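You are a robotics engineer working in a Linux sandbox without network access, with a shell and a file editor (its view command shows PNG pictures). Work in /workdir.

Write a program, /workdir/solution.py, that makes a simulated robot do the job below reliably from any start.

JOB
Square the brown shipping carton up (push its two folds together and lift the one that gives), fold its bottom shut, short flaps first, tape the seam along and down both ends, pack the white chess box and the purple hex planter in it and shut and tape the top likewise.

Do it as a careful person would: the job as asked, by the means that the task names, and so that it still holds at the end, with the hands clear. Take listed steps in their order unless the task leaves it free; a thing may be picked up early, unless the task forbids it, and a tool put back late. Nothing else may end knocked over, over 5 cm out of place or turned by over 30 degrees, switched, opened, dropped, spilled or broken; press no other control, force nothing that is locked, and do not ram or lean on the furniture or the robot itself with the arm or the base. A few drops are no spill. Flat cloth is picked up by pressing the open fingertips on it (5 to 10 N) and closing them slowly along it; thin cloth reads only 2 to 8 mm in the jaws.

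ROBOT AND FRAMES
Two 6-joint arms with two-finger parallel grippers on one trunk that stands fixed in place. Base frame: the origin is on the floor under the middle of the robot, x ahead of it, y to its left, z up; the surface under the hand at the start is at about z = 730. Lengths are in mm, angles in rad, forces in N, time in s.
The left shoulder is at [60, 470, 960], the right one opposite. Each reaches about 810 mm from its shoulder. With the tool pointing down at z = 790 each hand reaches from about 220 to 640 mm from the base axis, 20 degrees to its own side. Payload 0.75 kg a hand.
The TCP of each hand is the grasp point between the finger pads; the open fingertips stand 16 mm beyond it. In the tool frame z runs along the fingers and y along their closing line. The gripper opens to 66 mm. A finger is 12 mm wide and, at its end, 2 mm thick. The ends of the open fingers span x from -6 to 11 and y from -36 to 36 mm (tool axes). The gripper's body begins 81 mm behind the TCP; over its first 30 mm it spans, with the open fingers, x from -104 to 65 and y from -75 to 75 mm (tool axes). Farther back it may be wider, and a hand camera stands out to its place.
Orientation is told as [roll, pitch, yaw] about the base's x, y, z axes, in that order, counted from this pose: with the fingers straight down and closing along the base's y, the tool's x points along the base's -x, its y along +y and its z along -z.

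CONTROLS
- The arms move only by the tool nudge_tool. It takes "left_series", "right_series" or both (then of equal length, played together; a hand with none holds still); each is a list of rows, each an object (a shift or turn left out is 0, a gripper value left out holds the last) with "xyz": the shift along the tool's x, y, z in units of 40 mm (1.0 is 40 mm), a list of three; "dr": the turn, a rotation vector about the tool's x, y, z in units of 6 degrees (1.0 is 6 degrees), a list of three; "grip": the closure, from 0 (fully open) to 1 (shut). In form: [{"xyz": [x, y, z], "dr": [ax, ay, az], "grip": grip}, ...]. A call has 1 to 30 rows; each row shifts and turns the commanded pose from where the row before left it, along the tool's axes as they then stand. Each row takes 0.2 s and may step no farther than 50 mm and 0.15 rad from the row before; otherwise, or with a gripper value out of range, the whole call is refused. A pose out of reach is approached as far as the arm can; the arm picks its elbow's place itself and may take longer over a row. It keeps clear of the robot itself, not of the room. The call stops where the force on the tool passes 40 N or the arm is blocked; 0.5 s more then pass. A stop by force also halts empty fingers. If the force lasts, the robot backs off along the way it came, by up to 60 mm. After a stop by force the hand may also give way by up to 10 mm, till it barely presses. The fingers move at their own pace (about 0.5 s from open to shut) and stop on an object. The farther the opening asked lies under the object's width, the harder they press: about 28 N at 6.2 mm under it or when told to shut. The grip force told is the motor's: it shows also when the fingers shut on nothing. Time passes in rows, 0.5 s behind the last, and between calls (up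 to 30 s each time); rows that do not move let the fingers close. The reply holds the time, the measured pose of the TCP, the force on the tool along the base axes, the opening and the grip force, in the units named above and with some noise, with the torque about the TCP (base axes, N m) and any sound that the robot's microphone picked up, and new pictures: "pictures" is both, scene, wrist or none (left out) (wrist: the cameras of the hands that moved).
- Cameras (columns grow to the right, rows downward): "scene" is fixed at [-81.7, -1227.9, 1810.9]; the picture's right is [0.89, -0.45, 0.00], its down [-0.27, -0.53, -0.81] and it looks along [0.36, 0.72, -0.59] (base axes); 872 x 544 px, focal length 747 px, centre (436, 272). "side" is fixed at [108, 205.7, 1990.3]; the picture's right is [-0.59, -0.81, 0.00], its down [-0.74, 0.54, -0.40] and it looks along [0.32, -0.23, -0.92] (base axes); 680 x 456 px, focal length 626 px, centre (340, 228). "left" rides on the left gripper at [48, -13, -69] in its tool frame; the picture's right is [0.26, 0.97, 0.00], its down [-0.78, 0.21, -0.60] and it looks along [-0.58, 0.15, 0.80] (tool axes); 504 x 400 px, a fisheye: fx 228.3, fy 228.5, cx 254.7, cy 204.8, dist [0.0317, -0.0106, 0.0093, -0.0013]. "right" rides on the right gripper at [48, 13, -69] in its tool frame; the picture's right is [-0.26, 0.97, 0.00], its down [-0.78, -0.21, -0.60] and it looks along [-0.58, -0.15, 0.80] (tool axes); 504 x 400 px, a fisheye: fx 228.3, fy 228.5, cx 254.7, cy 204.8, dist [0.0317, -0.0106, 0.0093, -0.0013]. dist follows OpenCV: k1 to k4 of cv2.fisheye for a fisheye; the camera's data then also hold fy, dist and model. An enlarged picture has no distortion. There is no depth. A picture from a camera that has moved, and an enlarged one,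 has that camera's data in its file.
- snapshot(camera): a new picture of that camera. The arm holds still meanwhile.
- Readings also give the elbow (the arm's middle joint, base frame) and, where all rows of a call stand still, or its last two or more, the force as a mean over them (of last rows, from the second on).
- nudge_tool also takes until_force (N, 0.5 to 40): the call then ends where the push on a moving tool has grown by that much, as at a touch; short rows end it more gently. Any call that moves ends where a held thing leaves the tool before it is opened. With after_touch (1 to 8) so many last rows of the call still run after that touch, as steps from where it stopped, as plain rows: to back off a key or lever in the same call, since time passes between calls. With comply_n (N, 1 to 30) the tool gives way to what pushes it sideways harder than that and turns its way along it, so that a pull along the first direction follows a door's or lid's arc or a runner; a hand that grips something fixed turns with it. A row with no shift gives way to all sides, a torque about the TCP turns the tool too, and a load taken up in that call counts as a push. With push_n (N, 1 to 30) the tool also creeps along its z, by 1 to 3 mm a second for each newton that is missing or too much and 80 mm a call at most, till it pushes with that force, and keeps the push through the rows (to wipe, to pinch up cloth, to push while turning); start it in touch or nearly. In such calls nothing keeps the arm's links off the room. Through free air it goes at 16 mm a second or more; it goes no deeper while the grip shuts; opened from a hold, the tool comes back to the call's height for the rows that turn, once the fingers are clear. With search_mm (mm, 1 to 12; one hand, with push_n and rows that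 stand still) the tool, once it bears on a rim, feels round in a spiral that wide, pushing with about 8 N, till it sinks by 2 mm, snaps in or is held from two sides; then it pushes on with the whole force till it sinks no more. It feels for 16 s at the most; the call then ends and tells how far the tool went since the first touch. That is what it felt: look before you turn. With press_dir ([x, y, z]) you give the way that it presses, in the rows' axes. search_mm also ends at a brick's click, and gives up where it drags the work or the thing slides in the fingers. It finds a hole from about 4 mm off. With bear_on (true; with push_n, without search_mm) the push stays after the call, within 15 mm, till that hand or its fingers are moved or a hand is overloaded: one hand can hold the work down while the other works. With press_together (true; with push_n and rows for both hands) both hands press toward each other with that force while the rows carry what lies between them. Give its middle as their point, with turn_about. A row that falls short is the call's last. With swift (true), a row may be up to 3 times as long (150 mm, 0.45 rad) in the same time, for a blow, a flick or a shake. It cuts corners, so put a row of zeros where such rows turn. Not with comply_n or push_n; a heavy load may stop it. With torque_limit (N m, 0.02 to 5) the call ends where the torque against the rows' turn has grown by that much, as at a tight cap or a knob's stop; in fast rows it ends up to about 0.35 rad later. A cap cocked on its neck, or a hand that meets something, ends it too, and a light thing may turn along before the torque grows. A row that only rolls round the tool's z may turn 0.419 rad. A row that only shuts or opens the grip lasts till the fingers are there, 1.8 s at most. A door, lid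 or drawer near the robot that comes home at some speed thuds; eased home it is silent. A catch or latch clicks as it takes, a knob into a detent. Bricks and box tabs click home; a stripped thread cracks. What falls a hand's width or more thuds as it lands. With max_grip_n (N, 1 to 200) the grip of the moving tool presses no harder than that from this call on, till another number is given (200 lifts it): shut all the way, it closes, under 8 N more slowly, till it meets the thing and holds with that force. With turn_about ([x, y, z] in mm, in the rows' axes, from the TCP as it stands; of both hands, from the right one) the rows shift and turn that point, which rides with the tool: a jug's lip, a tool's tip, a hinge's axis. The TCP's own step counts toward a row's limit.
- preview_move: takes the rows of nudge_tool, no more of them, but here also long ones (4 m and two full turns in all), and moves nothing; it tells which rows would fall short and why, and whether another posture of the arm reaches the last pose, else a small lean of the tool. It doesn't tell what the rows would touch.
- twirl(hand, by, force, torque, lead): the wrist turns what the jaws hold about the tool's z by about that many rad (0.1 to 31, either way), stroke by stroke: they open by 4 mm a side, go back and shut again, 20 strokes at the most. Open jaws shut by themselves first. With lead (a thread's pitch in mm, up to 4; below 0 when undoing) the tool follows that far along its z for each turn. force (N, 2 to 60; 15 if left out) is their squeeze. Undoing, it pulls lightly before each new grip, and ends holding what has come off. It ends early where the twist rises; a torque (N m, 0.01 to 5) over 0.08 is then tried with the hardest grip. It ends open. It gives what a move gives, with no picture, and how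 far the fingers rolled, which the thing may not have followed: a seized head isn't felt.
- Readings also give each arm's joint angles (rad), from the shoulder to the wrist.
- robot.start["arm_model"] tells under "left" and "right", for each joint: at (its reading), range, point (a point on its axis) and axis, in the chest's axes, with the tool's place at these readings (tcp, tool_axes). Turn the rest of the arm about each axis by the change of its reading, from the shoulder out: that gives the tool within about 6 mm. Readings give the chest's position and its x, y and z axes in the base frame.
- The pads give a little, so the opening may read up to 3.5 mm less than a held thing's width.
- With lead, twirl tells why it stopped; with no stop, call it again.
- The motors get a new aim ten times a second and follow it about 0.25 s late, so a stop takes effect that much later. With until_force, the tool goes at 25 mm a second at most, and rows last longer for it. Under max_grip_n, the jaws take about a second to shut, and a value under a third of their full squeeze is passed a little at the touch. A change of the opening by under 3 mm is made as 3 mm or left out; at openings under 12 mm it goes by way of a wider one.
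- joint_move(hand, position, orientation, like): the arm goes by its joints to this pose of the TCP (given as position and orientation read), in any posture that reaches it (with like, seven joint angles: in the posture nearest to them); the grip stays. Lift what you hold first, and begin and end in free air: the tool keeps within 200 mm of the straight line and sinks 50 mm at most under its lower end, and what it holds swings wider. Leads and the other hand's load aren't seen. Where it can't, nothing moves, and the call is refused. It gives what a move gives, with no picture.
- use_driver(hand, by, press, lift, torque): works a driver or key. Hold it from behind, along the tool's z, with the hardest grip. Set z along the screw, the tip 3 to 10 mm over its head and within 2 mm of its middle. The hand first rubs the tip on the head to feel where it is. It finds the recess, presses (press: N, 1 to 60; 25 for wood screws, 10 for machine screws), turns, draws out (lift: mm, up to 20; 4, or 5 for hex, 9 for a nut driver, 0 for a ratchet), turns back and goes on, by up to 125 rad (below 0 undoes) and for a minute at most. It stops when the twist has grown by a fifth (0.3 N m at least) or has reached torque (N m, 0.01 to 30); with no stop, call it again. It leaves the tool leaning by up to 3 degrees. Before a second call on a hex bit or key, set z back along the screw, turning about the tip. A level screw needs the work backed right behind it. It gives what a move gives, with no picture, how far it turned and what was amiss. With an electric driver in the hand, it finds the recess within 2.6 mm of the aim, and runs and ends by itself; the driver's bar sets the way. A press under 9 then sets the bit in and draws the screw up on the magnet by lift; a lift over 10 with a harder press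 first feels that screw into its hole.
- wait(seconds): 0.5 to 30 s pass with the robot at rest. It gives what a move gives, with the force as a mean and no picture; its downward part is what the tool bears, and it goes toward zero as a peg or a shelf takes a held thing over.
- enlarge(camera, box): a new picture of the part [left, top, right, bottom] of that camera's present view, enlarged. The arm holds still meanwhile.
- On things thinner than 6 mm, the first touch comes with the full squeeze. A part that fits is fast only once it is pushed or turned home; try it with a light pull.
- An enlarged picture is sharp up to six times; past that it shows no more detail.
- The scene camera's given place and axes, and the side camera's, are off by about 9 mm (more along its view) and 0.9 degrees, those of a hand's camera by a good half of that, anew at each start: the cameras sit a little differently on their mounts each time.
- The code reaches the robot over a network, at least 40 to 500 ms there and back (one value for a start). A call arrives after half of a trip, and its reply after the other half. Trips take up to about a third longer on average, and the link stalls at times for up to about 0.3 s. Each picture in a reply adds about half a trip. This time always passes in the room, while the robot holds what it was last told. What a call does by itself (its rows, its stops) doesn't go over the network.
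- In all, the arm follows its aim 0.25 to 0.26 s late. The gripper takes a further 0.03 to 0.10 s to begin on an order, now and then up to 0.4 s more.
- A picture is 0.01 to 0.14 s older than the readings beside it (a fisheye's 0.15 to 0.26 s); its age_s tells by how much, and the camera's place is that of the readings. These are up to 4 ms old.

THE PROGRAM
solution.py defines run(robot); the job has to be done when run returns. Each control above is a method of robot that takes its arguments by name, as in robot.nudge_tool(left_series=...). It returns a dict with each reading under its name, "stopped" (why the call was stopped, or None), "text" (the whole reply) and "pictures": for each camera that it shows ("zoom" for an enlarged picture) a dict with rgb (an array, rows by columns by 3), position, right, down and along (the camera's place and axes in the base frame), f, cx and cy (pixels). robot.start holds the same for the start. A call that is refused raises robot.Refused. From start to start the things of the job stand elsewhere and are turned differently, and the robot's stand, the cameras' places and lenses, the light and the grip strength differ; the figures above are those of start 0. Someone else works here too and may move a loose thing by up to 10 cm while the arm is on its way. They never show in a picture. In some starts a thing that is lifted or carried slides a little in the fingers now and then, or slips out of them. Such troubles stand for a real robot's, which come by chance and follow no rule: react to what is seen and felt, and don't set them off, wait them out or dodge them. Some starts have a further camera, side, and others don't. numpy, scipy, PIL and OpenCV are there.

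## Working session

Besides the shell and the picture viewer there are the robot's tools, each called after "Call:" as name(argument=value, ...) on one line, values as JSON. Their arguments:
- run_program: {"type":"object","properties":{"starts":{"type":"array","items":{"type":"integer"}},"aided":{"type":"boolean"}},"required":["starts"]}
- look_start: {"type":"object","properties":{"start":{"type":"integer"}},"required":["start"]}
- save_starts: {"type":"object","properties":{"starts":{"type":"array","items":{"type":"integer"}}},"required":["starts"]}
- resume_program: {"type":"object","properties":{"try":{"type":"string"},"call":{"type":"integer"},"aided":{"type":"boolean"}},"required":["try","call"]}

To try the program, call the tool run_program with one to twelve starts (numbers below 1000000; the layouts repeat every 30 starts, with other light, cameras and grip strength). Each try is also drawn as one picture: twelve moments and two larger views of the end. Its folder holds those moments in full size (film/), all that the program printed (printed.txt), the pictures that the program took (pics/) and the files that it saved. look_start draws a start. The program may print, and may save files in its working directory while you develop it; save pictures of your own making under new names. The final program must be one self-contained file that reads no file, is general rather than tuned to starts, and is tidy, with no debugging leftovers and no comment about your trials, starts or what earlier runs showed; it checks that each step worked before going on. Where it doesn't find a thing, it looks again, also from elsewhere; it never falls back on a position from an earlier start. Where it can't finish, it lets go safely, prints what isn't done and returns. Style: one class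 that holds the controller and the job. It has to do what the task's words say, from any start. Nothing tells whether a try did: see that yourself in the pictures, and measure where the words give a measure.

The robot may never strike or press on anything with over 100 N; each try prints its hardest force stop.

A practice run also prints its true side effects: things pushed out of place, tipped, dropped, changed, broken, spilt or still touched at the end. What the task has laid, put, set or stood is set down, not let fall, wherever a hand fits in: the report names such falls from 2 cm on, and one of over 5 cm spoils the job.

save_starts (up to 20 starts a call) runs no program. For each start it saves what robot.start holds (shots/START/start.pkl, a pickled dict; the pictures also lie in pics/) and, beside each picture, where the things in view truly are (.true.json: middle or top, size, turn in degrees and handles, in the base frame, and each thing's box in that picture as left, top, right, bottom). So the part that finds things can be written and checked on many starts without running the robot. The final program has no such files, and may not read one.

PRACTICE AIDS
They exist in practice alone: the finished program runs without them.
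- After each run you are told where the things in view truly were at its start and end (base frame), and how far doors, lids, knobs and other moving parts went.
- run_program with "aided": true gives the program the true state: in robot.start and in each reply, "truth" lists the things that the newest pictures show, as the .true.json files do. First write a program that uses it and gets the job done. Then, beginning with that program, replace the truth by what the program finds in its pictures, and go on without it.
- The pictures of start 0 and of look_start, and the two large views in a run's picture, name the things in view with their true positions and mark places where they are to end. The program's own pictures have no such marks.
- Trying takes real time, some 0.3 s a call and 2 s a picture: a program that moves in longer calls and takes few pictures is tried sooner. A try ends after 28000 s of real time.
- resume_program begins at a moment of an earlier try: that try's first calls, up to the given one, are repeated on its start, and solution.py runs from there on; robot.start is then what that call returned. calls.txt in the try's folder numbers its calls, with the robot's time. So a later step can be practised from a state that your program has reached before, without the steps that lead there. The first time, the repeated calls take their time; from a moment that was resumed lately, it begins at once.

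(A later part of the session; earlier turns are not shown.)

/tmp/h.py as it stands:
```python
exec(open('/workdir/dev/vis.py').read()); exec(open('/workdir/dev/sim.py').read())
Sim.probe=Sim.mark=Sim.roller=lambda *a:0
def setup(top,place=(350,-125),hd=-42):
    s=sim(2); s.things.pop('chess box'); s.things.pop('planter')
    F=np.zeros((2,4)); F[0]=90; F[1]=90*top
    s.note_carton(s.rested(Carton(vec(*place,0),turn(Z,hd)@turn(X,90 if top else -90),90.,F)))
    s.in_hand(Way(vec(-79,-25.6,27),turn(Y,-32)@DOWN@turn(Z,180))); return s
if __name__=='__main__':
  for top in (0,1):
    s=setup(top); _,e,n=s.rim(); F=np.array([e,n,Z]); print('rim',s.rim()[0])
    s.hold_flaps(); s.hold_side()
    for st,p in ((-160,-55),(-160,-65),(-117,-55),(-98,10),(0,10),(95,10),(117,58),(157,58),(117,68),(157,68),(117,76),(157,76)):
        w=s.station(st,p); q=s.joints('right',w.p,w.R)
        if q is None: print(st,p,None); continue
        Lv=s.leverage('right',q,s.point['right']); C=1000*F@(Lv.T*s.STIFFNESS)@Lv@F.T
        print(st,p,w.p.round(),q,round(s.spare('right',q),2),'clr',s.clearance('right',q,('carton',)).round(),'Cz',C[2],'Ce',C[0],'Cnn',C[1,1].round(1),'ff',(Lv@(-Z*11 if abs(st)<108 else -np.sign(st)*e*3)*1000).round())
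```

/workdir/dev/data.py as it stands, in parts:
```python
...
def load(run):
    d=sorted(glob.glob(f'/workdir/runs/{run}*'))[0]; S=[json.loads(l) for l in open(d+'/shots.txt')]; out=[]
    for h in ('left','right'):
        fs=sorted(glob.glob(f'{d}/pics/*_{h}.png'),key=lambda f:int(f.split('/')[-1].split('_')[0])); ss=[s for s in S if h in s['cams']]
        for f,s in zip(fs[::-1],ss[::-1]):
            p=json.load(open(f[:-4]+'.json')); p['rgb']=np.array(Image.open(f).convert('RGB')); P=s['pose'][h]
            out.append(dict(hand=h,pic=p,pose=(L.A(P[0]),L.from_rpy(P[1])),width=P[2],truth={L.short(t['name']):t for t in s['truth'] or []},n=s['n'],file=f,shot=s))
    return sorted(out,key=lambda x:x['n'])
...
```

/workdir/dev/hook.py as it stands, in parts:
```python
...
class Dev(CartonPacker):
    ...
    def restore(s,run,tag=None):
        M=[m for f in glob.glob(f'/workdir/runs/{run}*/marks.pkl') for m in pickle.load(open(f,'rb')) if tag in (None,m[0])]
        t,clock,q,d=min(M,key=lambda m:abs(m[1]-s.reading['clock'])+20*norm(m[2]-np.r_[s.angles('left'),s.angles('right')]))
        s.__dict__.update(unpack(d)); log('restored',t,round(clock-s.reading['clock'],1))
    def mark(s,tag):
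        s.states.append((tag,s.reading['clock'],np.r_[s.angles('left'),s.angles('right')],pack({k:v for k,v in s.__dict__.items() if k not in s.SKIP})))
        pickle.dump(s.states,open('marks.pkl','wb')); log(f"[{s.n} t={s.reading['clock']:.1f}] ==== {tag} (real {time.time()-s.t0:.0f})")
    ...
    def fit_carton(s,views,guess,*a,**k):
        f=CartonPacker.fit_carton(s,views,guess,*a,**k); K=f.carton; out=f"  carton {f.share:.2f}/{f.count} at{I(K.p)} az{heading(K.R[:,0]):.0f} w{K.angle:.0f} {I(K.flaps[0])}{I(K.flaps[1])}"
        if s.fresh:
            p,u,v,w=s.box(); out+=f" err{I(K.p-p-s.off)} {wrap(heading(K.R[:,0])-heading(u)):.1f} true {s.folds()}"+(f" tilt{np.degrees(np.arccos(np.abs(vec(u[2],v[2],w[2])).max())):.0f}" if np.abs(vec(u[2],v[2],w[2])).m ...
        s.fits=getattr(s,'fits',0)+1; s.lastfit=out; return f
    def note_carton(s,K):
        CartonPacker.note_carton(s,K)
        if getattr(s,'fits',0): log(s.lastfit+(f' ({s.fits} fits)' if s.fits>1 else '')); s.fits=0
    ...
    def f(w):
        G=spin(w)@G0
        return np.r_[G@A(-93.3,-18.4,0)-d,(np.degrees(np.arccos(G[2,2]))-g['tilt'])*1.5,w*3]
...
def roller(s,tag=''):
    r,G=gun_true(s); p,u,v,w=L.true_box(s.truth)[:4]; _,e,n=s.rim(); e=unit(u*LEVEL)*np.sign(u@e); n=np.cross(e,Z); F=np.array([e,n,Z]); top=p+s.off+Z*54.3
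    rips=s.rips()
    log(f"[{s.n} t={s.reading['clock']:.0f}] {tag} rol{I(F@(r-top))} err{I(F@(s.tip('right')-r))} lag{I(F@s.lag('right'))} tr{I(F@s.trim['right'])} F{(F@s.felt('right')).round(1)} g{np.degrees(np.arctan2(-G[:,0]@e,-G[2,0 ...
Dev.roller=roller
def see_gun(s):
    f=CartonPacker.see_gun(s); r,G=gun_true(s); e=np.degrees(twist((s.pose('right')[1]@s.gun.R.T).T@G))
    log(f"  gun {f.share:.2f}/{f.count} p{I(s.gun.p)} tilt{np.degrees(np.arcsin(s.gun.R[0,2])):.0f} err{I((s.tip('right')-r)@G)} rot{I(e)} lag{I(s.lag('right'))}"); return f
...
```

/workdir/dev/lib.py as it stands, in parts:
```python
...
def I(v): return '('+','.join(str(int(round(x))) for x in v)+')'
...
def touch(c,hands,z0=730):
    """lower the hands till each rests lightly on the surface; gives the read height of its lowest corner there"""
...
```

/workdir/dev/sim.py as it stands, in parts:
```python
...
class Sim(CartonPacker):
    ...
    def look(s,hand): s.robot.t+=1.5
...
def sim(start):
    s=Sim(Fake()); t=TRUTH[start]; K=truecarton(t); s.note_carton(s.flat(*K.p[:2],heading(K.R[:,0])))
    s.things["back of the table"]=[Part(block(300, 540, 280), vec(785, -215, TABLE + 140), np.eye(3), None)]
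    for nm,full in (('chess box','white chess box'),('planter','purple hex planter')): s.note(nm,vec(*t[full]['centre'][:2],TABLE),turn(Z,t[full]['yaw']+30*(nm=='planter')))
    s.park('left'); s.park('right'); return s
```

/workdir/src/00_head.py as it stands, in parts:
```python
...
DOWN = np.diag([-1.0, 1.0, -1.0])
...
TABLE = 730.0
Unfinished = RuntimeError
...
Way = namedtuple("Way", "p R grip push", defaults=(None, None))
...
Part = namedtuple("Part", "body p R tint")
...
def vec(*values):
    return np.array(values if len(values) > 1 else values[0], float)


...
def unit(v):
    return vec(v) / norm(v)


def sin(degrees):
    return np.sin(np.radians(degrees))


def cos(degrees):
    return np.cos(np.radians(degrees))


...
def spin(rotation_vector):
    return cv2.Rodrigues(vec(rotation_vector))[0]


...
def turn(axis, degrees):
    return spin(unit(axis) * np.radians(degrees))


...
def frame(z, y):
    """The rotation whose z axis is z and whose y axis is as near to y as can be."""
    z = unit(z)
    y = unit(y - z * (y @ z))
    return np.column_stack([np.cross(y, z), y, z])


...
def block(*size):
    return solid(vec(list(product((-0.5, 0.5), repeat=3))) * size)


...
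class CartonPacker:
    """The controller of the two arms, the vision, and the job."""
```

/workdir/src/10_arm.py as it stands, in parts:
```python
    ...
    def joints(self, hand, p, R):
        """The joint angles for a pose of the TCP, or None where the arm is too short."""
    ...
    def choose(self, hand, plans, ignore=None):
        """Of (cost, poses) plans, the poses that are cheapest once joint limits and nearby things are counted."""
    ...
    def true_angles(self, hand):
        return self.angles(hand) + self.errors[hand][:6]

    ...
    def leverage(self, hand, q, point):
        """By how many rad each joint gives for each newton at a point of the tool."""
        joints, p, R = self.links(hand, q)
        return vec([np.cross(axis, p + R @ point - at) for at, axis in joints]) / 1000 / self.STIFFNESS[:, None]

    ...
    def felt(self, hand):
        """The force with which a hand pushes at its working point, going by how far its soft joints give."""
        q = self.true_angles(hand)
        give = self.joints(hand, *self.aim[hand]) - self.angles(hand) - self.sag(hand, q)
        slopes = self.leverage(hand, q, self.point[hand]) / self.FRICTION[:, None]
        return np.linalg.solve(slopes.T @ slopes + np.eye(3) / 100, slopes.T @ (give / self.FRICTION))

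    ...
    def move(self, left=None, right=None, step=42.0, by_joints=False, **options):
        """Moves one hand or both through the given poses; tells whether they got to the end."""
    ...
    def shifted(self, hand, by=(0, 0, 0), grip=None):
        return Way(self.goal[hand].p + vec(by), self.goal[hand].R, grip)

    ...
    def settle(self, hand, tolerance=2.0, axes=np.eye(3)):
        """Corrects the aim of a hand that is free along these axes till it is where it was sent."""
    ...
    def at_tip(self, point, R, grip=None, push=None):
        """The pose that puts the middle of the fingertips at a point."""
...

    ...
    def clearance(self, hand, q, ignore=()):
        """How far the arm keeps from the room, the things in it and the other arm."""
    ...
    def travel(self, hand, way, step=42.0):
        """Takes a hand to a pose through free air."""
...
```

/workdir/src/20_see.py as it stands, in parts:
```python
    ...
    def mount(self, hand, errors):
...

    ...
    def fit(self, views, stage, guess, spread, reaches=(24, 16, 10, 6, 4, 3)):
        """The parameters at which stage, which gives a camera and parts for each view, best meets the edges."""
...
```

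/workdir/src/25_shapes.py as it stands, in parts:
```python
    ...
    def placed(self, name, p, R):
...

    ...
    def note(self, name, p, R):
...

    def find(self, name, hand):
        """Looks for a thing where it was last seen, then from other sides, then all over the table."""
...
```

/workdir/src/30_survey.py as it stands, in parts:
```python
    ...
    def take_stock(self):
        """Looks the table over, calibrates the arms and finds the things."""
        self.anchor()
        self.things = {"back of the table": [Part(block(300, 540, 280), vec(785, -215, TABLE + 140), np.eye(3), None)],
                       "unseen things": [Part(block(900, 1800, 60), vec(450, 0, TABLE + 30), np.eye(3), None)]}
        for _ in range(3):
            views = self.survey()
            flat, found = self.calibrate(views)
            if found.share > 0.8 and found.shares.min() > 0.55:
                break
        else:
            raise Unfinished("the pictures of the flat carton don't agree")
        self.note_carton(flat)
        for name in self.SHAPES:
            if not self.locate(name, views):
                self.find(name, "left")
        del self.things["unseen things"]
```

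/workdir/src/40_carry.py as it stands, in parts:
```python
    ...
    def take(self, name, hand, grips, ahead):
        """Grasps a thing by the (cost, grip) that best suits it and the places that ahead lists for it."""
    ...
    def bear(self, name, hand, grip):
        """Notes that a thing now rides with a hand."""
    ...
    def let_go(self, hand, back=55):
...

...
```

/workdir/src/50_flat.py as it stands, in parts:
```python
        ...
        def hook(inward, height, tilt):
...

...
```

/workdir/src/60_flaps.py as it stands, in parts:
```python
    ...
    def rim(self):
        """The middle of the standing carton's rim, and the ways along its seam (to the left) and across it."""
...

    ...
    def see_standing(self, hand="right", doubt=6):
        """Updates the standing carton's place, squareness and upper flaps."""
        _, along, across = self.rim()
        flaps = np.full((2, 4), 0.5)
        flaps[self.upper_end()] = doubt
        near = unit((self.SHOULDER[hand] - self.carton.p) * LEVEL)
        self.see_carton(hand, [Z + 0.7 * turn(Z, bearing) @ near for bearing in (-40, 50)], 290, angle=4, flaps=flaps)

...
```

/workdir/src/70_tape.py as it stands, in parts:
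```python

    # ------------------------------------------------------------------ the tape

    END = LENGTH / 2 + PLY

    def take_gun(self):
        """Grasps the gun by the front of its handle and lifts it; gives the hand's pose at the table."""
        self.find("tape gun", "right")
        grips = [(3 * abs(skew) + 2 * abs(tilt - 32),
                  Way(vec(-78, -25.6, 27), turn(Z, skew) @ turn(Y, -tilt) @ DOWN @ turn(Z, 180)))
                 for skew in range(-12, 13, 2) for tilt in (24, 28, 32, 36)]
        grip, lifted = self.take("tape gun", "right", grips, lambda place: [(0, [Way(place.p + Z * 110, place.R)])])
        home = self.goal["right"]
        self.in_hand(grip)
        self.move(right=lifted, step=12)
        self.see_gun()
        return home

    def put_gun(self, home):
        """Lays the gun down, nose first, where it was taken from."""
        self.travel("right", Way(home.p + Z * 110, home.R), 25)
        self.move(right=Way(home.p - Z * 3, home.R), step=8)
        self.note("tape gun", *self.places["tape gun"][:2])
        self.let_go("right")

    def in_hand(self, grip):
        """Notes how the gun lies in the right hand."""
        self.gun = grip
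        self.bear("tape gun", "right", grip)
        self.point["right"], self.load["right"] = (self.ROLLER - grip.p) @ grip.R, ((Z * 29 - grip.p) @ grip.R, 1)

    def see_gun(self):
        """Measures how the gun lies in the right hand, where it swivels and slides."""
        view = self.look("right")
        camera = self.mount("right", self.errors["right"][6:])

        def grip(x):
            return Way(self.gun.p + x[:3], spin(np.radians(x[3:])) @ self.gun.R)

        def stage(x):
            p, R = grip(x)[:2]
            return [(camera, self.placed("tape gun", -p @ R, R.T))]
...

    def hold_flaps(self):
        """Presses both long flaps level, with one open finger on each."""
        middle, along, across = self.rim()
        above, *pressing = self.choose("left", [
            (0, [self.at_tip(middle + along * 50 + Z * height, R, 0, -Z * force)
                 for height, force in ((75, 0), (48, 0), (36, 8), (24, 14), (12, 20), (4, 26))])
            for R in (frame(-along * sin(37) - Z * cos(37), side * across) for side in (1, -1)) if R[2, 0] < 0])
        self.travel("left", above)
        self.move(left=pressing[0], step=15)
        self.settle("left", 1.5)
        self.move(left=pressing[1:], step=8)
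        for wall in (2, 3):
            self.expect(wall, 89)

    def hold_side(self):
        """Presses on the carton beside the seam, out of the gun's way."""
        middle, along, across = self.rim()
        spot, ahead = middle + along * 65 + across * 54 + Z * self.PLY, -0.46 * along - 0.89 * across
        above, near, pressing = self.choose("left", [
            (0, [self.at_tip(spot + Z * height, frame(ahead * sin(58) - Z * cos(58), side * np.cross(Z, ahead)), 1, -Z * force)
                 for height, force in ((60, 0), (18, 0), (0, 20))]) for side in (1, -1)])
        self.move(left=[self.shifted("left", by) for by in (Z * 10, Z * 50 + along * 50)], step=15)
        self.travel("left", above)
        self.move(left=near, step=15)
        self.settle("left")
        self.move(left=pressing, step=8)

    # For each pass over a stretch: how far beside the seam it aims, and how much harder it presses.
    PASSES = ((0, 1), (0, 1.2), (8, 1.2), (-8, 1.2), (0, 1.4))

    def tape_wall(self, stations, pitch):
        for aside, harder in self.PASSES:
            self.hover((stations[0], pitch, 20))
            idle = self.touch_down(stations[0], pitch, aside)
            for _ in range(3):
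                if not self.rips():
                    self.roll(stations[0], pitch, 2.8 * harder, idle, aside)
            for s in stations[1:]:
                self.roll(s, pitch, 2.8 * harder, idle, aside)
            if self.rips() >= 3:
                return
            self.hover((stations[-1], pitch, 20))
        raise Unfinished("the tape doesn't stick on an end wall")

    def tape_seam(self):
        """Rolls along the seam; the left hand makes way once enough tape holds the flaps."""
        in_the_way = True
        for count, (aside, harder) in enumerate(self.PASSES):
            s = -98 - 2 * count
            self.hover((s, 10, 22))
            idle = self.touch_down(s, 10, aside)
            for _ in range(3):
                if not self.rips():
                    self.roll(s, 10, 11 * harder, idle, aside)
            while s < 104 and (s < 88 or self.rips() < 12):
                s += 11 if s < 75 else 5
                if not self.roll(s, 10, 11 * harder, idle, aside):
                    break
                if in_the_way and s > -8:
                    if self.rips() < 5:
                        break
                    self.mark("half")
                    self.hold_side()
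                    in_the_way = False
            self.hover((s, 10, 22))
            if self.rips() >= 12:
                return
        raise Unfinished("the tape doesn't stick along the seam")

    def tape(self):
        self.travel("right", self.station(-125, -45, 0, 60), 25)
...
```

View /workdir/view/a.png

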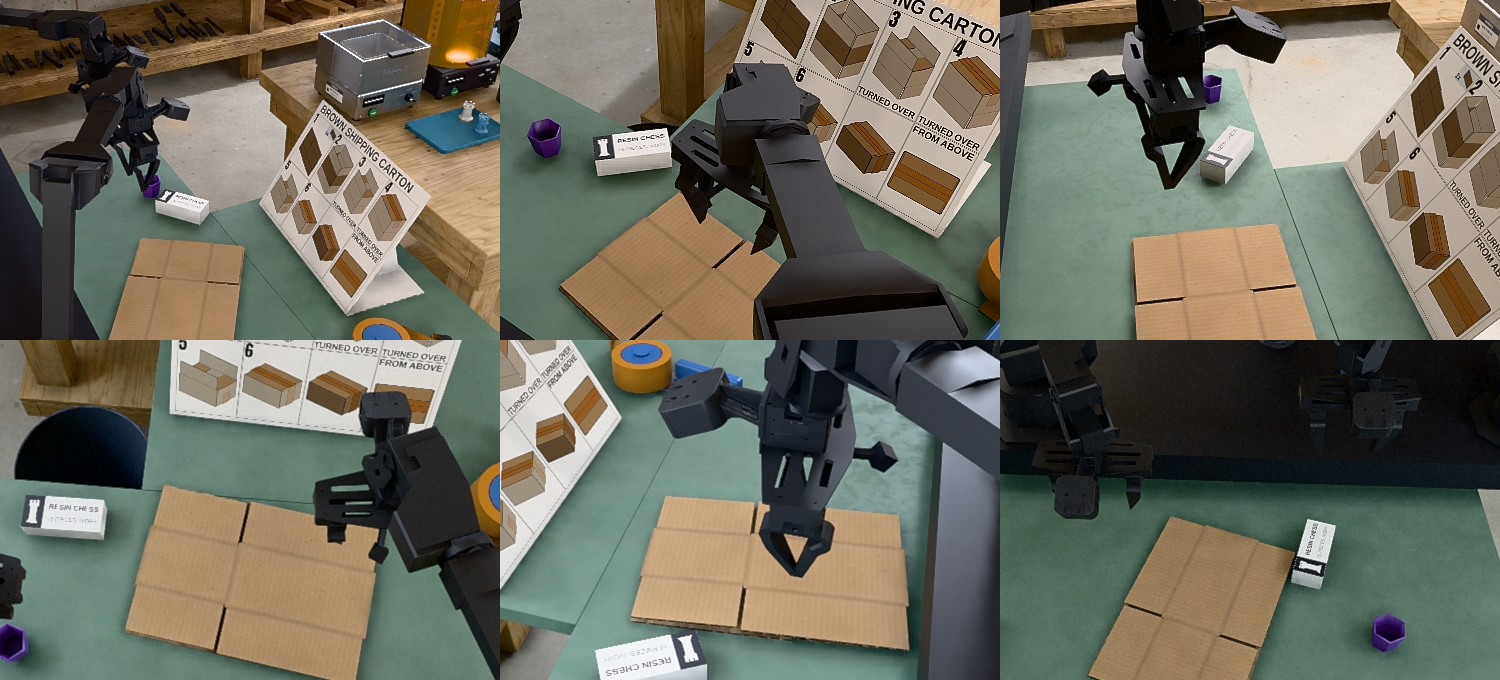

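```bash
cd /workdir
python - <<'E'
s=open('src/30_survey.py').read()
s=s.replace('''"back of the table": [Part(block(300, 540, 280), vec(785, -215, TABLE + 140), np.eye(3), None)],''','''"back of the table": [Part(block(300, 540, height), vec(x, -215, TABLE + height / 2), np.eye(3), None)
                                             for x, height in ((785, 90), (840, 280))],''')
open('src/30_survey.py','w').write(s)
s=open('dev/sim.py').read()
s=s.replace('[Part(block(300, 540, 280), vec(785, -215, TABLE + 140), np.eye(3), None)]','[Part(block(300, 540, h), vec(x, -215, TABLE + h/2), np.eye(3), None) for x,h in ((785,90),(840,280))]')
open('dev/sim.py','w').write(s)
s=open('src/70_tape.py').read()
hold=s[s.index("    def hold_flaps("):s.index("    # For each pass over")]
new='''
    # ------------------------------------------------------------------ the tape

    END = LENGTH / 2 + PLY
    # For each pass over a stretch of the seam: how far beside it the roller aims, and how much harder it presses.
    PASSES = ((0, 1), (8, 1), (-8, 1.1), (0, 1.25), (15, 1.25), (-15, 1.25))

    def take_gun(self):
        """Grasps the gun by the front of its handle and lifts it; gives the hand's pose at the table."""
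        self.find("tape gun", "right")
        grips = [(3 * abs(skew) + 3 * abs(tilt - 40),
                  Way(vec(-78, -26.4, 27), turn(Z, skew) @ turn(Y, -tilt) @ DOWN @ turn(Z, 180)))
                 for skew in range(-12, 13, 2) for tilt in (28, 32, 36, 40)]
        grip, lifted = self.take("tape gun", "right", grips, lambda place: [(0, [Way(place.p + Z * 110, place.R)])])
        home = self.goal["right"]
        self.in_hand(grip)
        self.move(right=lifted, step=12)
        self.see_gun()
        return home

    def put_gun(self, home):
        """Lays the gun down, nose first, where it was taken from."""
        self.travel("right", Way(home.p + Z * 110, home.R), 25)
        self.move(right=Way(home.p - Z * 3, home.R), step=8)
        self.note("tape gun", *self.places["tape gun"][:2])
        self.let_go("right")

    def in_hand(self, grip, free=True):
        """Notes how the gun lies in the right hand; while it hangs free, the hand's tilt is to follow its swivel."""
        self.gun = grip
        self.bear("tape gun", "right", grip)
        self.point["right"], self.load["right"] = (self.ROLLER - grip.p) @ grip.R, ((Z * 29 - grip.p) @ grip.R, 1)
        if free:
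            self.swivel = np.degrees(np.arctan2(grip.R[0, 2], -grip.R[2, 2]))

    def see_gun(self, free=True):
        """Measures how the gun lies in the right hand, where it swivels, twists and slides."""
        view = self.look("right")
        camera = self.mount("right", self.errors["right"][6:])

        def grip(x):
            return Way(self.gun.p + x[:3], spin(np.radians(x[3:])) @ self.gun.R)

        def stage(x):
            p, R = grip(x)[:2]
            return [(camera, self.placed("tape gun", -p @ R, R.T))]

        found = max((self.fit([view], stage, vec(0, 0, 0, 0, *turned), vec(6, 1.5, 4, 4, 10, 5), (32, 24, 16, 10, 6, 4, 3))
                     for turned in ((0, 0), (-12, 0), (12, 0), (0, 7), (0, -7))[:5 if free else 1]),
                    key=lambda found: found.count)
        if found.share > 0.45:
            self.in_hand(grip(found.x), free)
        return found

    def station(self, s, pitch, force=0, gap=0, aside=0):
        """The right hand's pose with the roller on the seam, s from its middle; past the ends, s runs down the walls.

        Pitch is how far the gun's nose points back along the seam.
        """
        middle, along, across = self.rim()
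        down = max(abs(s) - self.END, 0)
        out = along * np.sign(s) if down else Z
        roller = (middle + along * np.clip(s, -self.END, self.END) + across * aside + Z * (self.PLY - down)
                  + out * (self.ROLLER_RADIUS + gap))
        nose, back = -Z * cos(pitch) - along * sin(pitch), Z * sin(pitch) - along * cos(pitch)
        R = frame(across * cos(self.swivel) + nose * sin(self.swivel), -back)
        return Way(roller - R @ self.point["right"], R, None, -out * force)

    def hover(self, *stations):
        """Takes the roller through stations (s, pitch, gap) that lie off the card."""
        self.trim["right"] = np.zeros(3)
        self.move(right=[self.station(s, pitch, 0, gap) for s, pitch, gap in stations], step=12)

    def touch_down(self, s, pitch, force, aside):
        """Presses the roller on a station; gives the force that is felt just before the touch."""
        self.see_gun()
        self.move(right=self.station(s, pitch, 0, 20, aside), step=12)
        self.settle("right")
        self.move(right=self.station(s, pitch, 0, 12, aside), step=5)
        self.settle("right", axes=self.rim()[2][None])
        self.sounds, idle = [], self.felt("right")
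        self.move(right=self.station(s, pitch, 0, -4, aside), step=5)
        self.roller("touch")
        for _ in range(3):
            if not self.rips():
                self.roll(s, pitch, force, aside, idle)
        return idle

    def roll(self, s, pitch, force, aside, idle):
        """Rolls on to a station, and corrects track and force from there on; tells whether the roller is on the card."""
        way = self.station(s, pitch, force, -4, aside)
        if not self.move(right=way, step=5):
            return False
        self.see_gun(free=False)
        inward, lag = unit(way.push), self.lag("right")
        amend = lag - inward * (lag @ inward)
        if abs(s) > self.END:
            slopes = self.leverage("right", self.true_angles("right"), self.point["right"]) @ inward
            amend += inward * 700 * (self.STIFFNESS @ slopes ** 2) * (force - (self.felt("right") - idle) @ inward)
        self.trim["right"] = np.clip(self.trim["right"] + 0.6 * amend, -25, 25)
        self.roller(f"{s:.0f}")
        return lag @ inward > -10

    def rips(self):
        """How often tape has been heard coming off the roll: once for each short stretch that sticks."""
        return sum(sound.count("rip") for sound in self.sounds)

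'''+hold+'''    def tape_wall(self, stations, pitch):
        for aside, harder in self.PASSES:
            self.hover((stations[0], pitch, 20))
            idle = self.touch_down(stations[0], pitch, 2.6 * harder, aside)
            for count, s in enumerate(stations[1:]):
                self.roll(s, pitch, 2.6 * harder, aside, idle)
                if self.rips() >= 3:
                    return s
                if count and not self.rips():
                    break
            self.hover((s, pitch, 20))
        raise Unfinished("the tape doesn't stick on an end wall")

    def tape_seam(self):
        """Rolls along the seam; the left hand makes way once enough tape holds the flaps."""
        in_the_way = True
        for count, (aside, harder) in enumerate(self.PASSES):
            s = -98 - min(2 * count, 6)
            self.hover((s, 10, 22))
            idle = self.touch_down(s, 10, 10 * harder, aside)
            while s < 104 and (s < 88 or self.rips() < 12):
                s += 13 if s < 70 else 6
                if not self.roll(s, 10, 10 * harder, aside, idle):
                    break
                if in_the_way and s > -12:
                    if self.rips() < 5:
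                        break
                    self.mark("half")
                    self.hold_side()
                    in_the_way = False
            self.hover((s, 10, 22))
            if self.rips() >= 12:
                return
        raise Unfinished("the tape doesn't stick along the seam")

    def tape(self):
        ready = self.station(-125, -45, 0, 70)
        self.travel("right", Way(ready.p + Z * 20, turn(self.rim()[1], 35) @ ready.R), 25)
        self.see_gun()
        self.hover((-125, -45, 60))
        self.tape_wall(np.arange(-156, -109, 9), -55)
        self.hover((-115, -55, 8), (-109, -45, 22), (-108, -25, 22))
        self.tape_seam()
        self.mark("seam")
        self.hover((108, 40, 22), (109, 55, 22))
        s = self.tape_wall(np.arange(118, 164, 9), 62)
        self.mark("whole")
        for pitch in (52, 44, 36, 30, 24, 18):
            self.move(right=self.station(s, pitch, 2.5), step=8)
            self.roller(f"cut {pitch}")
        self.hover((s, 35, 25), (109, 35, 40), (100, 25, 70))
        self.roller("off")
'''
open('src/70_tape.py','w').write(new)
s=open('dev/hook.py').read()
s=s.replace("def see_gun(s):\n    f=CartonPacker.see_gun(s);","def see_gun(s,free=True):\n    f=CartonPacker.see_gun(s,free)\n    if not free and f.share>.55: return f\n   ")
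s=s.replace(" R{rips}"," t{np.degrees(np.arcsin(s.gun.R[0,2])):.0f} R{rips}").replace(" c{I(p[:2])} {s.folds()[4:]"," {s.folds()[4:]")
open('dev/hook.py','w').write(s)
E
tools/build; cat > /tmp/h3.py <<'E'
exec(open('/tmp/h.py').read().split("if __name__")[0])
s=setup(0); w=s.station(-125,-45,0,70); print((turn(s.rim()[1],35)@w.R@s.gun.R.T)[:,2],(w.R@s.gun.R.T)[:,2],s.rim()[2])
for top in (0,1):
    s=setup(top); s.in_hand(Way(vec(-80,-26.4,23),turn(Y,-49)@DOWN@turn(Z,180))); w=s.station(-125,-45,0,70)
    q=s.joints('right',w.p+Z*20,turn(s.rim()[1],35)@w.R); print(q,s.clearance('right',q))
E
python /tmp/h3.py
```

```text
1425 solution.py
[-0.55 -0.61  0.57] [-0.67 -0.74 -0.  ] [ 0.67  0.74 -0.  ]Traceback (most recent call last):
  File "/tmp/h3.py", line 5, in <module>
    q=s.joints('right',w.p+Z*20,turn(s.rim()[1],35)@w.R); print(q,s.clearance('right',q))
                                                                  ~~~~~~~~~~~^^^^^^^^^^^
  File "/workdir/solution.py", line 385, in clearance
    middles, radii = self.balls(hand, q)
                     ~~~~~~~~~~^^^^^^^^^
  File "/workdir/solution.py", line 375, in balls
    joints, p, R = self.links(hand, q)
                   ~~~~~~~~~~^^^^^^^^^
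  File "/workdir/solution.py", line 153, in links
    for angle, (axis, offset, length) in zip(np.moveaxis(q, -1, 0), chain):
                                             ~~~~~~~~~~~^^^^^^^^^^
    source = normalize_axis_tuple(source, a.ndim, 'source')
    axis = tuple(normalize_axis_index(ax, ndim, argname) for ax in axis)
    axis = tuple(normalize_axis_index(ax, ndim, argname) for ax in axis)
                 ~~~~~~~~~~~~~~~~~~~~^^^^^^^^^^^^^^^^^^^
numpy.exceptions.AxisError: source: axis -1 is out of bounds for array of dimension 0
```

```bash
cd /workdir && python - <<'E'
s=open('src/70_tape.py').read()
s=s.replace('''        self.travel("right", Way(ready.p + Z * 20, turn(self.rim()[1], 35) @ ready.R), 25)
''','''        _, along, across = self.rim()
        self.travel("right", Way(ready.p + Z * 10 - across * 120, turn(along, 35) @ ready.R), 25)
''')
open('src/70_tape.py','w').write(s)
E
tools/build; cat > /tmp/h3.py <<'E'
exec(open('/tmp/h.py').read().split("if __name__")[0])
for top in (0,1):
  for t in (40,49):
    s=setup(top); s.in_hand(Way(vec(-80,-26.4,23),turn(Y,-t)@DOWN@turn(Z,180))); w=s.station(-125,-45,0,70)
    q=s.joints('right',w.p+Z*10-s.rim()[2]*120,turn(s.rim()[1],35)@w.R); print(q,s.clearance('right',q))
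E
python /tmp/h3.py; cat > tests/t.py <<'E'
def test(c):
    c.restore('077_start2','gun'); c.in_hand(c.gun); c.see_gun()
    c.things["back of the table"]=[Part(block(300, 540, h), vec(x, -215, TABLE + h/2), np.eye(3), None) for x,h in ((785,90),(840,280))]
    home=Way(c.goal['right'].p-Z*110,c.goal['right'].R)
    c.tape(); c.put_gun(home); c.find('tape gun','right')
    c.move(left=c.shifted('left',Z*70)); c.see_standing('left'); c.mark('taped')
E
tools/build tests/t.py
```

```text
1426 solution.py
[-0.17  0.5   1.15  0.59  1.7  -0.45] 81.49100016495477
[-0.15  0.62  0.94  0.54  1.9  -0.39] 65.0913045467704
[-0.17  0.55  1.31  0.59  1.53 -0.56] 40.638385629620714
[-0.15  0.65  1.12  0.52  1.72 -0.5 ] 25.131705809243464
1529 solution.py
```

Call:
resume_program(try="077_start2", call=244, aided=true)

```text
start 2: the program ran to its end; ended at 716 s after 231 calls; force stops 0; side effects: order carton back bottom is still touched; order gun is still touched; picture: runs/080_start2/film.png
truly, at the start (base frame, mm): brown shipping carton middle [385.0, -88.0, 732.0], turned -100.0 degrees; white chess box middle [536.0, 98.0, 749.0], turned -46.0 degrees; brown shipping carton inside top [341.0, -80.0, 803.0], turned -100.0 degrees; purple hex planter middle [477.0, 228.0, 751.0], turned -63.0 degrees; brown shipping carton back wall middle [361.0, -225.0, 741.0], turned to 178.0 degrees (shut 90.0, open 0.0); brown shipping carton back bottom flap middle [276.0, -211.0, 741.0], turned to 0.0 degrees (shut 90.0, open 0.0); brown shipping carton back top flap middle [447.0, -240.0, 741.0], turned to 0.0 degrees (shut 90.0, open 0.0); brown shipping carton right bottom flap middle [274.0, -246.0, 734.0], turned to -0.0 degrees (shut 90.0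, open 0.0); brown shipping carton left wall middle [391.0, -53.0, 738.0], turned to 2.0 degrees (shut 90.0, open 0.0); brown shipping carton front bottom flap middle [300.0, -73.0, 732.0], turned to 0.0 degrees (shut 90.0, open 0.0); brown shipping carton front top flap middle [470.0, -102.0, 732.0], turned to 0.0 degrees (shut 90.0, open 0.0); brown shipping carton left bottom flap middle [310.0, -39.0, 738.0], turned to 0.0 degrees (shut 90.0, open 0.0); brown shipping carton left top flap middle [472.0, -67.0, 738.0], turned to 0.0 degrees (shut 90.0, open 0.0); carton leaflet middle [779.0, -173.0, 863.0], turned -94.0 degrees
truly, at the end (base frame, mm): brown shipping carton middle [322.0, -155.0, 851.0], turned -42.0 degrees; white chess box middle [508.0, 184.0, 749.0], turned -91.0 degrees; brown shipping carton inside top [371.0, -100.0, 894.0], turned -42.0 degrees; purple hex planter middle [293.0, 188.0, 751.0], turned -65.0 degrees; brown shipping carton left bottom flap middle [317.0, -52.0, 886.0], turned to 105.6 degrees (shut 90.0, open 0.0); blue tape gun middle [173.0, 26.0, 1003.0], turned -43.0 degrees; brown shipping carton back bottom flap middle [396.0, -74.0, 898.0], turned to 91.6 degrees (shut 90.0, open 0.0); brown shipping carton left wall middle [291.0, -30.0, 849.0], turned to 89.5 degrees (shut 90.0, open 0.0); brown shipping carton back wall middle [419.0, -48.0, 847.0], turned to 90.5 degrees (shut 90.0, open 0.0); brown shipping carton front bottom flap middle [347.0, -127.0, 901.0], turned to 90.6 degrees (shut 90.0, open 0.0); brown shipping carton left top flap middle [288.0, -31.0, 767.0], turned to -2.2 degrees (shut 90.0, open 0.0); brown shipping carton right bottom flap middle [426.0, -149.0, 884.0], turned to 109.8 degrees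 (shut 90.0, open 0.0); brown shipping carton right wall middle [450.0, -173.0, 849.0], turned to 89.5 degrees (shut 90.0, open 0.0); brown shipping carton front top flap middle [320.0, -157.0, 765.0], turned to -1.5 degrees (shut 90.0, open 0.0)
truly, parts that move: brown shipping carton back wall turns from 90 (shut) to 0 (open) degrees: 178 at the start, 90.5 to 178 on the way, 90.5 at the end; brown shipping carton back bottom flap turns from 90 (shut) to 0 (open) degrees: 0 at the start, 0 to 91.6 on the way, 91.6 at the end; brown shipping carton back top flap turns from 90 (shut) to 0 (open) degrees: 0 at the start, 0 to 0 on the way, 0 at the end; brown shipping carton right bottom flap turns from 90 (shut) to 0 (open) degrees: -0 at the start, -0 to 112.7 on the way, 109.8 at the end; brown shipping carton left wall turns from 90 (shut) to 0 (open) degrees: 2 at the start, 2 to 89.5 on the way, 89.5 at the end; brown shipping carton front bottom flap turns from 90 (shut) to 0 (open) degrees: 0 at the start, 0 to 91 on the way, 90.6 at the end; brown shipping carton front top flap turns from 90 (shut) to 0 (open) degrees: 0 at the start, -2 to 1.1 on the way, -1.5 at the end; brown shipping carton left bottom flap turns from 90 (shut) to 0 (open) degrees: 0 at the start, 0 to 105.6 on the way, 105.6 at the end
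```

```bash
cd /workdir && tools/l
```

```text
# 080_start2
restored gun 0.0
  gun 0.84/80 p(-81,-27,20) tilt51 err(6,9,3) rot(2,0,-2) lag(4,0,13)
  gun 0.92/88 p(-81,-27,20) tilt50 err(-2,2,-2) rot(0,0,-1) lag(1,0,0)
  gun 0.80/76 p(-80,-27,20) tilt51 err(1,3,-3) rot(1,0,-1) lag(2,-1,-4)
[257 468] touch rol(-123,-4,-51) err(-1,2,-3) lag(6,0,8) tr(-2,0,-5) F[ 1.6  0.3 -0.7] g-56 ax(0,-0) B[97 101 84 91] t51 R1
[259 471] -147 rol(-122,-5,-43) err(-1,5,-4) lag(4,0,4) tr(-4,0,-3) F[ 4.   0.3 -1.2] g-55 ax(-0,-0) B[97 102 84 91] t51 R1
[262 474] -138 rol(-122,-3,-28) err(-1,4,-4) lag(5,-1,1) tr(-6,0,-2) F[ 4.   0.3 -1.4] g-54 ax(0,-0) B[97 102 84 91] t51 R2
[266 478] -129 rol(-123,-3,-18) err(0,4,-2) lag(5,-1,0) tr(-7,-1,-3) F[ 3.5  0.  -1.2] g-53 ax(0,-0) B[97 102 84 91] t51 R3
  gun 0.87/83 p(-82,-26,20) tilt51 err(2,3,-3) rot(0,-1,-1) lag(4,2,4)
[274 492] touch rol(-96,-1,11) err(-5,3,-1) lag(4,-3,1) tr(0,5,2) F[ 0.   0.2 -1.2] g10 ax(1,1) B[98 103 91 91] t51 R0
[276 494] -98 rol(-91,-8,11) err(-6,3,-2) lag(0,3,1) tr(0,7,2) F[ -0.3   1.4 -10.7] g9 ax(-1,2) B[102 108 91 91] t51 R1
[280 498] -85 rol(-80,-9,11) err(-6,1,-2) lag(2,7,1) tr(1,11,2) F[ 0.2  0.6 -5.7] g10 ax(0,2) B[102 109 91 91] t51 R2
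[283 501] -72 rol(-68,-11,11) err(-4,3,-1) lag(1,6,0) tr(2,15,2) F[ 0.1  1.2 -5.5] g10 ax(-1,3) B[103 111 91 92] t51 R3
[285 504] -59 rol(-51,-7,11) err(-4,3,-1) lag(-3,1,0) tr(0,15,2) F[ 0.1  0.7 -4.9] g10 ax(0,3) B[104 112 91 92] t50 R4
[288 507] -46 rol(-40,-3,12) err(-6,2,-2) lag(1,0,0) tr(1,15,2) F[ 0.2  0.8 -4. ] g9 ax(1,3) B[104 112 91 92] t50 R4
[292 511] -33 rol(-27,0,11) err(-3,1,-1) lag(-2,-4,1) tr(-1,13,2) F[ 0.2  0.6 -4.8] g10 ax(0,3) B[104 112 91 92] t50 R5
[294 514] -20 rol(-15,0,11) err(-3,2,-2) lag(-1,-5,1) tr(-1,10,2) F[ 0.3 -0.  -4.2] g10 ax(0,3) B[105 112 91 92] t50 R6
[297 517] -7 rol(-1,-2,12) err(-6,1,-2) lag(1,-3,1) tr(-1,8,2) F[ 0.4  0.1 -3.5] g9 ax(-1,3) B[105 113 91 92] t50 R6
[297 517.1] ==== half (real 94)
[304 533] 6 rol(14,-5,12) err(-6,1,-2) lag(-2,-1,1) tr(-2,8,2) F[ 0.3 -0.3 -2.4] g9 ax(-0,3) B[105 112 91 92] t50 R7
[307 536] 19 rol(26,-7,11) err(-5,1,-1) lag(-1,1,1) tr(-3,8,2) F[ 0.3  0.2 -4.1] g9 ax(1,3) B[105 112 91 92] t50 R8
[311 540] 32 rol(37,-7,12) err(-5,0,-1) lag(1,1,0) tr(-2,9,2) F[ 0.5  1.  -4.8] g9 ax(1,3) B[105 112 91 92] t50 R8
[313 543] 45 rol(53,-7,11) err(-5,0,-1) lag(-2,1,0) tr(-4,10,2) F[ 0.3  0.5 -4.7] g9 ax(-0,3) B[105 112 91 92] t50 R9
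[316 546] 58 rol(64,-7,11) err(-6,-1,0) lag(1,0,0) tr(-3,9,2) F[ 0.4 -0.1 -3.1] g9 ax(-0,3) B[105 112 91 92] t50 R10
[319 549] 71 rol(77,-10,11) err(-5,2,0) lag(-1,1,-1) tr(-4,10,2) F[ 0.5  1.  -4.3] g9 ax(-2,4) B[105 112 91 92] t50 R11
[322 552] 77 rol(85,-6,11) err(-7,-2,-1) lag(-1,0,0) tr(-4,10,2) F[ 0.5 -0.1 -2.6] g8 ax(1,3) B[105 112 91 92] t50 R11
[325 555] 83 rol(89,-10,11) err(-6,2,0) lag(0,0,-1) tr(-4,10,2) F[ 0.5  0.  -2.6] g9 ax(-3,4) B[105 112 91 92] t49 R11
[328 558] 89 rol(95,-8,11) err(-7,1,-1) lag(1,-1,0) tr(-3,9,2) F[ 0.5 -0.6 -1.3] g9 ax(-0,4) B[105 112 91 92] t49 R12
[330 560.3] ==== seam (real 160)
  gun 0.69/47 p(-81,-27,20) tilt51 err(2,3,-1) rot(0,-1,1) lag(-2,2,-4)
[341 576] touch rol(123,-33,-13) err(-4,-1,2) lag(-1,-1,5) tr(3,0,-4) F[-0.7  0.1 -1. ] g64 ax(-1,-0) B[105 112 91 92] t51 R0
[344 579] 118 rol(124,-34,-14) err(-4,2,4) lag(4,-4,-1) tr(4,-3,-4) F[-3.  -0.1 -1.3] g62 ax(1,-1) B[105 112 91 92] t50 R0
[347 582] 118 rol(123,-34,-13) err(-5,2,4) lag(4,-1,-2) tr(4,-3,-5) F[-2.9  0.2 -1.4] g60 ax(1,-1) B[105 112 91 92] t50 R0
[350 585] 118 rol(123,-34,-11) err(-6,1,4) lag(3,-1,-1) tr(5,-4,-6) F[-3.1  0.  -1.3] g59 ax(0,-1) B[105 112 91 92] t50 R0
[353 588] 127 rol(123,-34,-13) err(-6,0,3) lag(2,0,-5) tr(5,-4,-9) F[-2.8  1.  -2.1] g59 ax(1,-2) B[105 112 91 92] t50 R0
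[356 591] 136 rol(123,-34,-24) err(-5,0,3) lag(2,-1,-4) tr(6,-5,-11) F[-2.9  0.3 -1.7] g58 ax(1,-2) B[105 112 91 92] t49 R0
  gun 0.70/44 p(-83,-27,20) tilt49 err(4,8,-1) rot(1,-1,-1) lag(-2,0,2)
[366 602] touch rol(128,-27,-8) err(-6,1,3) lag(-4,1,-1) tr(7,-2,3) F[-0.5  0.3 -0.9] g57 ax(-0,-1) B[105 112 91 92] t49 R0
[369 605] 118 rol(123,-24,-5) err(-8,0,5) lag(3,-2,-6) tr(5,-3,-1) F[-2.4 -0.2 -0.8] g57 ax(0,-2) B[105 112 91 92] t49 R0
[371 607] 118 rol(123,-27,-4) err(-9,2,5) lag(5,-2,-7) tr(1,-4,-5) F[-1.7 -0.2 -0.7] g57 ax(1,-2) B[105 112 91 92] t49 R0
[374 610] 118 rol(124,-28,-11) err(-8,1,4) lag(5,0,0) tr(-1,-4,-5) F[-2.4  0.1 -1.2] g58 ax(1,-2) B[105 112 91 92] t49 R0
[377 613] 127 rol(123,-28,-22) err(-6,-1,4) lag(4,0,2) tr(1,-3,-4) F[-3.7  0.8 -2.1] g57 ax(1,-3) B[105 112 91 92] t48 R0
[380 616] 136 rol(124,-28,-26) err(-7,2,5) lag(2,0,-3) tr(3,-3,-6) F[-3.7  0.8 -2. ] g57 ax(1,-3) B[105 112 91 92] t49 R0
  gun 0.70/43 p(-83,-28,20) tilt48 err(4,7,-2) rot(0,-1,-1) lag(-1,3,1)
[389 626] touch rol(126,-42,-9) err(-6,0,3) lag(0,0,0) tr(4,0,0) F[-0.7  0.3 -1. ] g56 ax(1,-3) B[105 112 91 92] t48 R0
[391 628] 118 rol(123,-40,-6) err(-5,1,2) lag(3,-3,-3) tr(3,-2,-1) F[-3.2 -0.  -0.9] g57 ax(1,-3) B[105 111 91 92] t49 R0
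[394 631] 118 rol(122,-39,-4) err(-5,-1,2) lag(3,-2,-4) tr(2,-3,-4) F[-3.2  0.4 -1.4] g57 ax(1,-4) B[105 111 91 92] t48 R0
[397 634] 118 rol(122,-41,-4) err(-4,1,2) lag(2,-2,-4) tr(1,-4,-6) F[-3.2  0.6 -1.6] g57 ax(1,-4) B[105 111 91 92] t48 R0
[400 637] 127 rol(124,-42,-15) err(-6,1,4) lag(3,-2,-4) tr(1,-5,-9) F[-3.5  0.4 -1.8] g56 ax(1,-4) B[105 111 91 92] t48 R0
[403 640] 136 rol(123,-42,-23) err(-5,2,4) lag(2,-1,-5) tr(1,-6,-11) F[-3.4  0.8 -2.1] g56 ax(1,-4) B[105 111 91 92] t48 R0
  gun 0.73/43 p(-83,-28,20) tilt48 err(3,5,0) rot(0,-1,0) lag(-3,4,1)
[412 650] touch rol(128,-34,-9) err(-5,0,3) lag(-2,-1,0) tr(4,0,0) F[-0.7  0.3 -1. ] g56 ax(1,-4) B[105 111 91 92] t48 R0
[414 652] 118 rol(123,-32,-2) err(-5,0,3) lag(6,-6,-9) tr(2,-4,-5) F[-3.2  0.1 -1.4] g56 ax(3,-5) B[105 111 91 92] t47 R0
[417 655] 118 rol(113,-31,8) err(-5,-1,3) lag(12,-6,-15) tr(-2,-7,-14) F[-2.6  0.7 -2.2] g58 ax(4,-5) B[105 111 91 92] t46 R0
[420 658] 118 rol(114,-33,7) err(-6,3,4) lag(9,-8,-12) tr(-2,-12,-21) F[-3.8  0.5 -3. ] g60 ax(4,-5) B[105 111 91 92] t44 R0
[423 661] 127 rol(115,-32,6) err(-5,-1,3) lag(5,-4,-13) tr(-1,-14,-25) F[-4.5  0.8 -3.5] g64 ax(2,-3) B[105 111 91 92] t44 R0
[426 665] 136 rol(115,-37,5) err(-1,1,1) lag(0,-1,-14) tr(1,-15,-25) F[-4.6  1.2 -4.1] g72 ax(0,-0) B[105 110 91 92] t44 R0
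  gun 0.66/39 p(-80,-28,22) tilt45 err(2,3,0) rot(1,-1,1) lag(-1,3,1)
[437 677] touch rol(129,-22,-13) err(-4,0,2) lag(-4,2,5) tr(8,-1,-3) F[-0.4  0.7 -1.2] g62 ax(-0,0) B[105 110 91 92] t45 R0
[439 679] 118 rol(124,-17,-8) err(-4,0,3) lag(5,-3,-4) tr(4,-2,-5) F[-2.6  0.2 -1.1] g62 ax(1,-1) B[105 110 91 92] t45 R0
[442 682] 118 rol(123,-18,-7) err(-4,0,2) lag(6,-2,-5) tr(2,-4,-8) F[-3.1  0.3 -1.3] g61 ax(1,-1) B[105 110 91 92] t44 R0
[446 685] 118 rol(123,-20,-11) err(-6,1,2) lag(9,1,-2) tr(1,-3,-9) F[-3.1  1.1 -1.8] g59 ax(1,-1) B[105 110 91 92] t44 R0
[449 688] 127 rol(122,-21,-18) err(-5,1,2) lag(6,0,0) tr(0,-3,-9) F[-3.6  1.4 -2.3] g59 ax(1,-1) B[105 110 91 92] t44 R0
[452 691] 136 rol(122,-21,-26) err(-3,1,3) lag(5,-1,-2) tr(1,-4,-10) F[-3.9  1.1 -2.3] g58 ax(1,-1) B[105 110 91 92] t44 R0
  gun 0.69/37 p(-81,-29,22) tilt44 err(3,4,0) rot(0,-1,1) lag(0,1,-1)
[459 700] touch rol(125,-49,-9) err(-5,0,3) lag(2,0,0) tr(0,0,0) F[-0.8  0.5 -1.1] g56 ax(0,-2) B[106 110 91 92] t44 R0
[461 702] 118 rol(124,-49,-6) err(-7,2,2) lag(5,-2,-2) tr(0,-1,-1) F[-3.7  0.2 -1. ] g56 ax(1,-2) B[106 110 91 92] t43 R0
[465 705] 118 rol(122,-48,-4) err(-5,2,1) lag(6,-4,-5) tr(-1,-4,-4) F[-3.8  0.1 -1.3] g57 ax(2,-3) B[106 110 91 92] t43 R0
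[468 708] 118 rol(122,-48,-2) err(-5,0,2) lag(6,-2,-7) tr(-1,-5,-9) F[-3.7  0.4 -1.7] g56 ax(2,-4) B[106 110 91 92] t42 R0
[470 710] 127 rol(124,-51,-14) err(-5,1,3) lag(5,0,-5) tr(0,-5,-11) F[-4.2  1.2 -2.5] g55 ax(3,-4) B[106 110 91 92] t42 R0
[474 714] 136 rol(124,-50,-25) err(-4,0,3) lag(3,1,-2) tr(1,-5,-12) F[-4.2  1.6 -2.8] g55 ax(3,-4) B[106 110 91 92] t42 R0
 line 1528, in test
    c.tape(); c.put_gun(home); c.find('tape gun','right')
  File "solution.py", line 1417, in tape
    s = self.tape_wall(np.arange(118, 164, 9), 62)
  File "solution.py", line 1382, in tape_wall
    raise Unfinished("the tape doesn't stick on an end wall")
RuntimeError: the tape doesn't stick on an end wall
   carton 0.96/287 at(346,-113,852) az-41 w89 (90,90,86,89) err(-3,-1,1) 0.9 true w89 B[96 101 84 91] T[0 0 1 -1]
[475 715.4] end (real 348)
```

```bash
cd /workdir
python - <<'E'
s=open('src/70_tape.py').read()
s=s.replace('''        """Presses the roller on a station; gives the force that is felt just before the touch."""
        self.see_gun()
''','''        """Presses the roller on a station; gives the force that is felt just before the touch."""
        self.see_gun()
        self.track_carton()
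''')
s=s.replace('''    def station(self''','''    def track_carton(self):
        """Follows the carton, which gives on its flaps, with the hand that holds it."""
        found = self.fit_carton([self.look("left")], self.carton, reaches=(40, 32, 24, 16, 10, 6, 4))
        if found.share > 0.6 and found.count > 15:
            self.note_carton(found.carton)
        else:
            self.note_carton(self.carton)

    def station(self''')
s=s.replace('''            idle = self.touch_down(s, 10, 10 * harder, aside)''','''            idle = self.touch_down(s, 10, 7 * harder, aside)''')
s=s.replace('''                if not self.roll(s, 10, 10 * harder, aside, idle):''','''                if not self.roll(s, 10, (7 if in_the_way else 5.5) * harder, aside, idle):''')
s=s.replace('''                    self.hold_side()
''','''                    self.hold_side()
                    self.track_carton()
''')
s=s.replace('''        above, near, pressing = self.choose("left", [
            (0, [self.at_tip(spot''','''        above, near, *pressing = self.choose("left", [
            (0, [self.at_tip(spot''').replace("((60, 0), (18, 0), (0, 20))","((60, 0), (18, 0), (-1, 0), (-1, 12))")
open('src/70_tape.py','w').write(s)
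s=open('dev/hook.py').read()
s=s.replace(" {s.folds()[4:]"," c{I(F[:2]@(top-s.rim()[0]))} {s.folds()[4:]").replace(" tr{I(F@s.trim['right'])} F{(F@s.felt('right')).round(1)}"," tr{I(F@s.trim['right'])}{' F%.1f'%(e@s.felt('right')) if abs(e@(r-top))>112 else ''}").replace(" ax({G[:,2]@e*57:.0f},{G[2,2]*57:.0f})"," ax{G[2,2]*57:.0f}").replace("[{s.n} t={s.reading['clock']:.0f}] {tag} rol","{tag} rol")
open('dev/hook.py','w').write(s)
E
sed -i 's/for aside, harder in self.PASSES:/for aside, harder in self.PASSES[:2]:/' src/70_tape.py; tools/build tests/t.py; sed -i 's/self.PASSES\[:2\]/self.PASSES/' src/70_tape.py
```

```text
1539 solution.py
```

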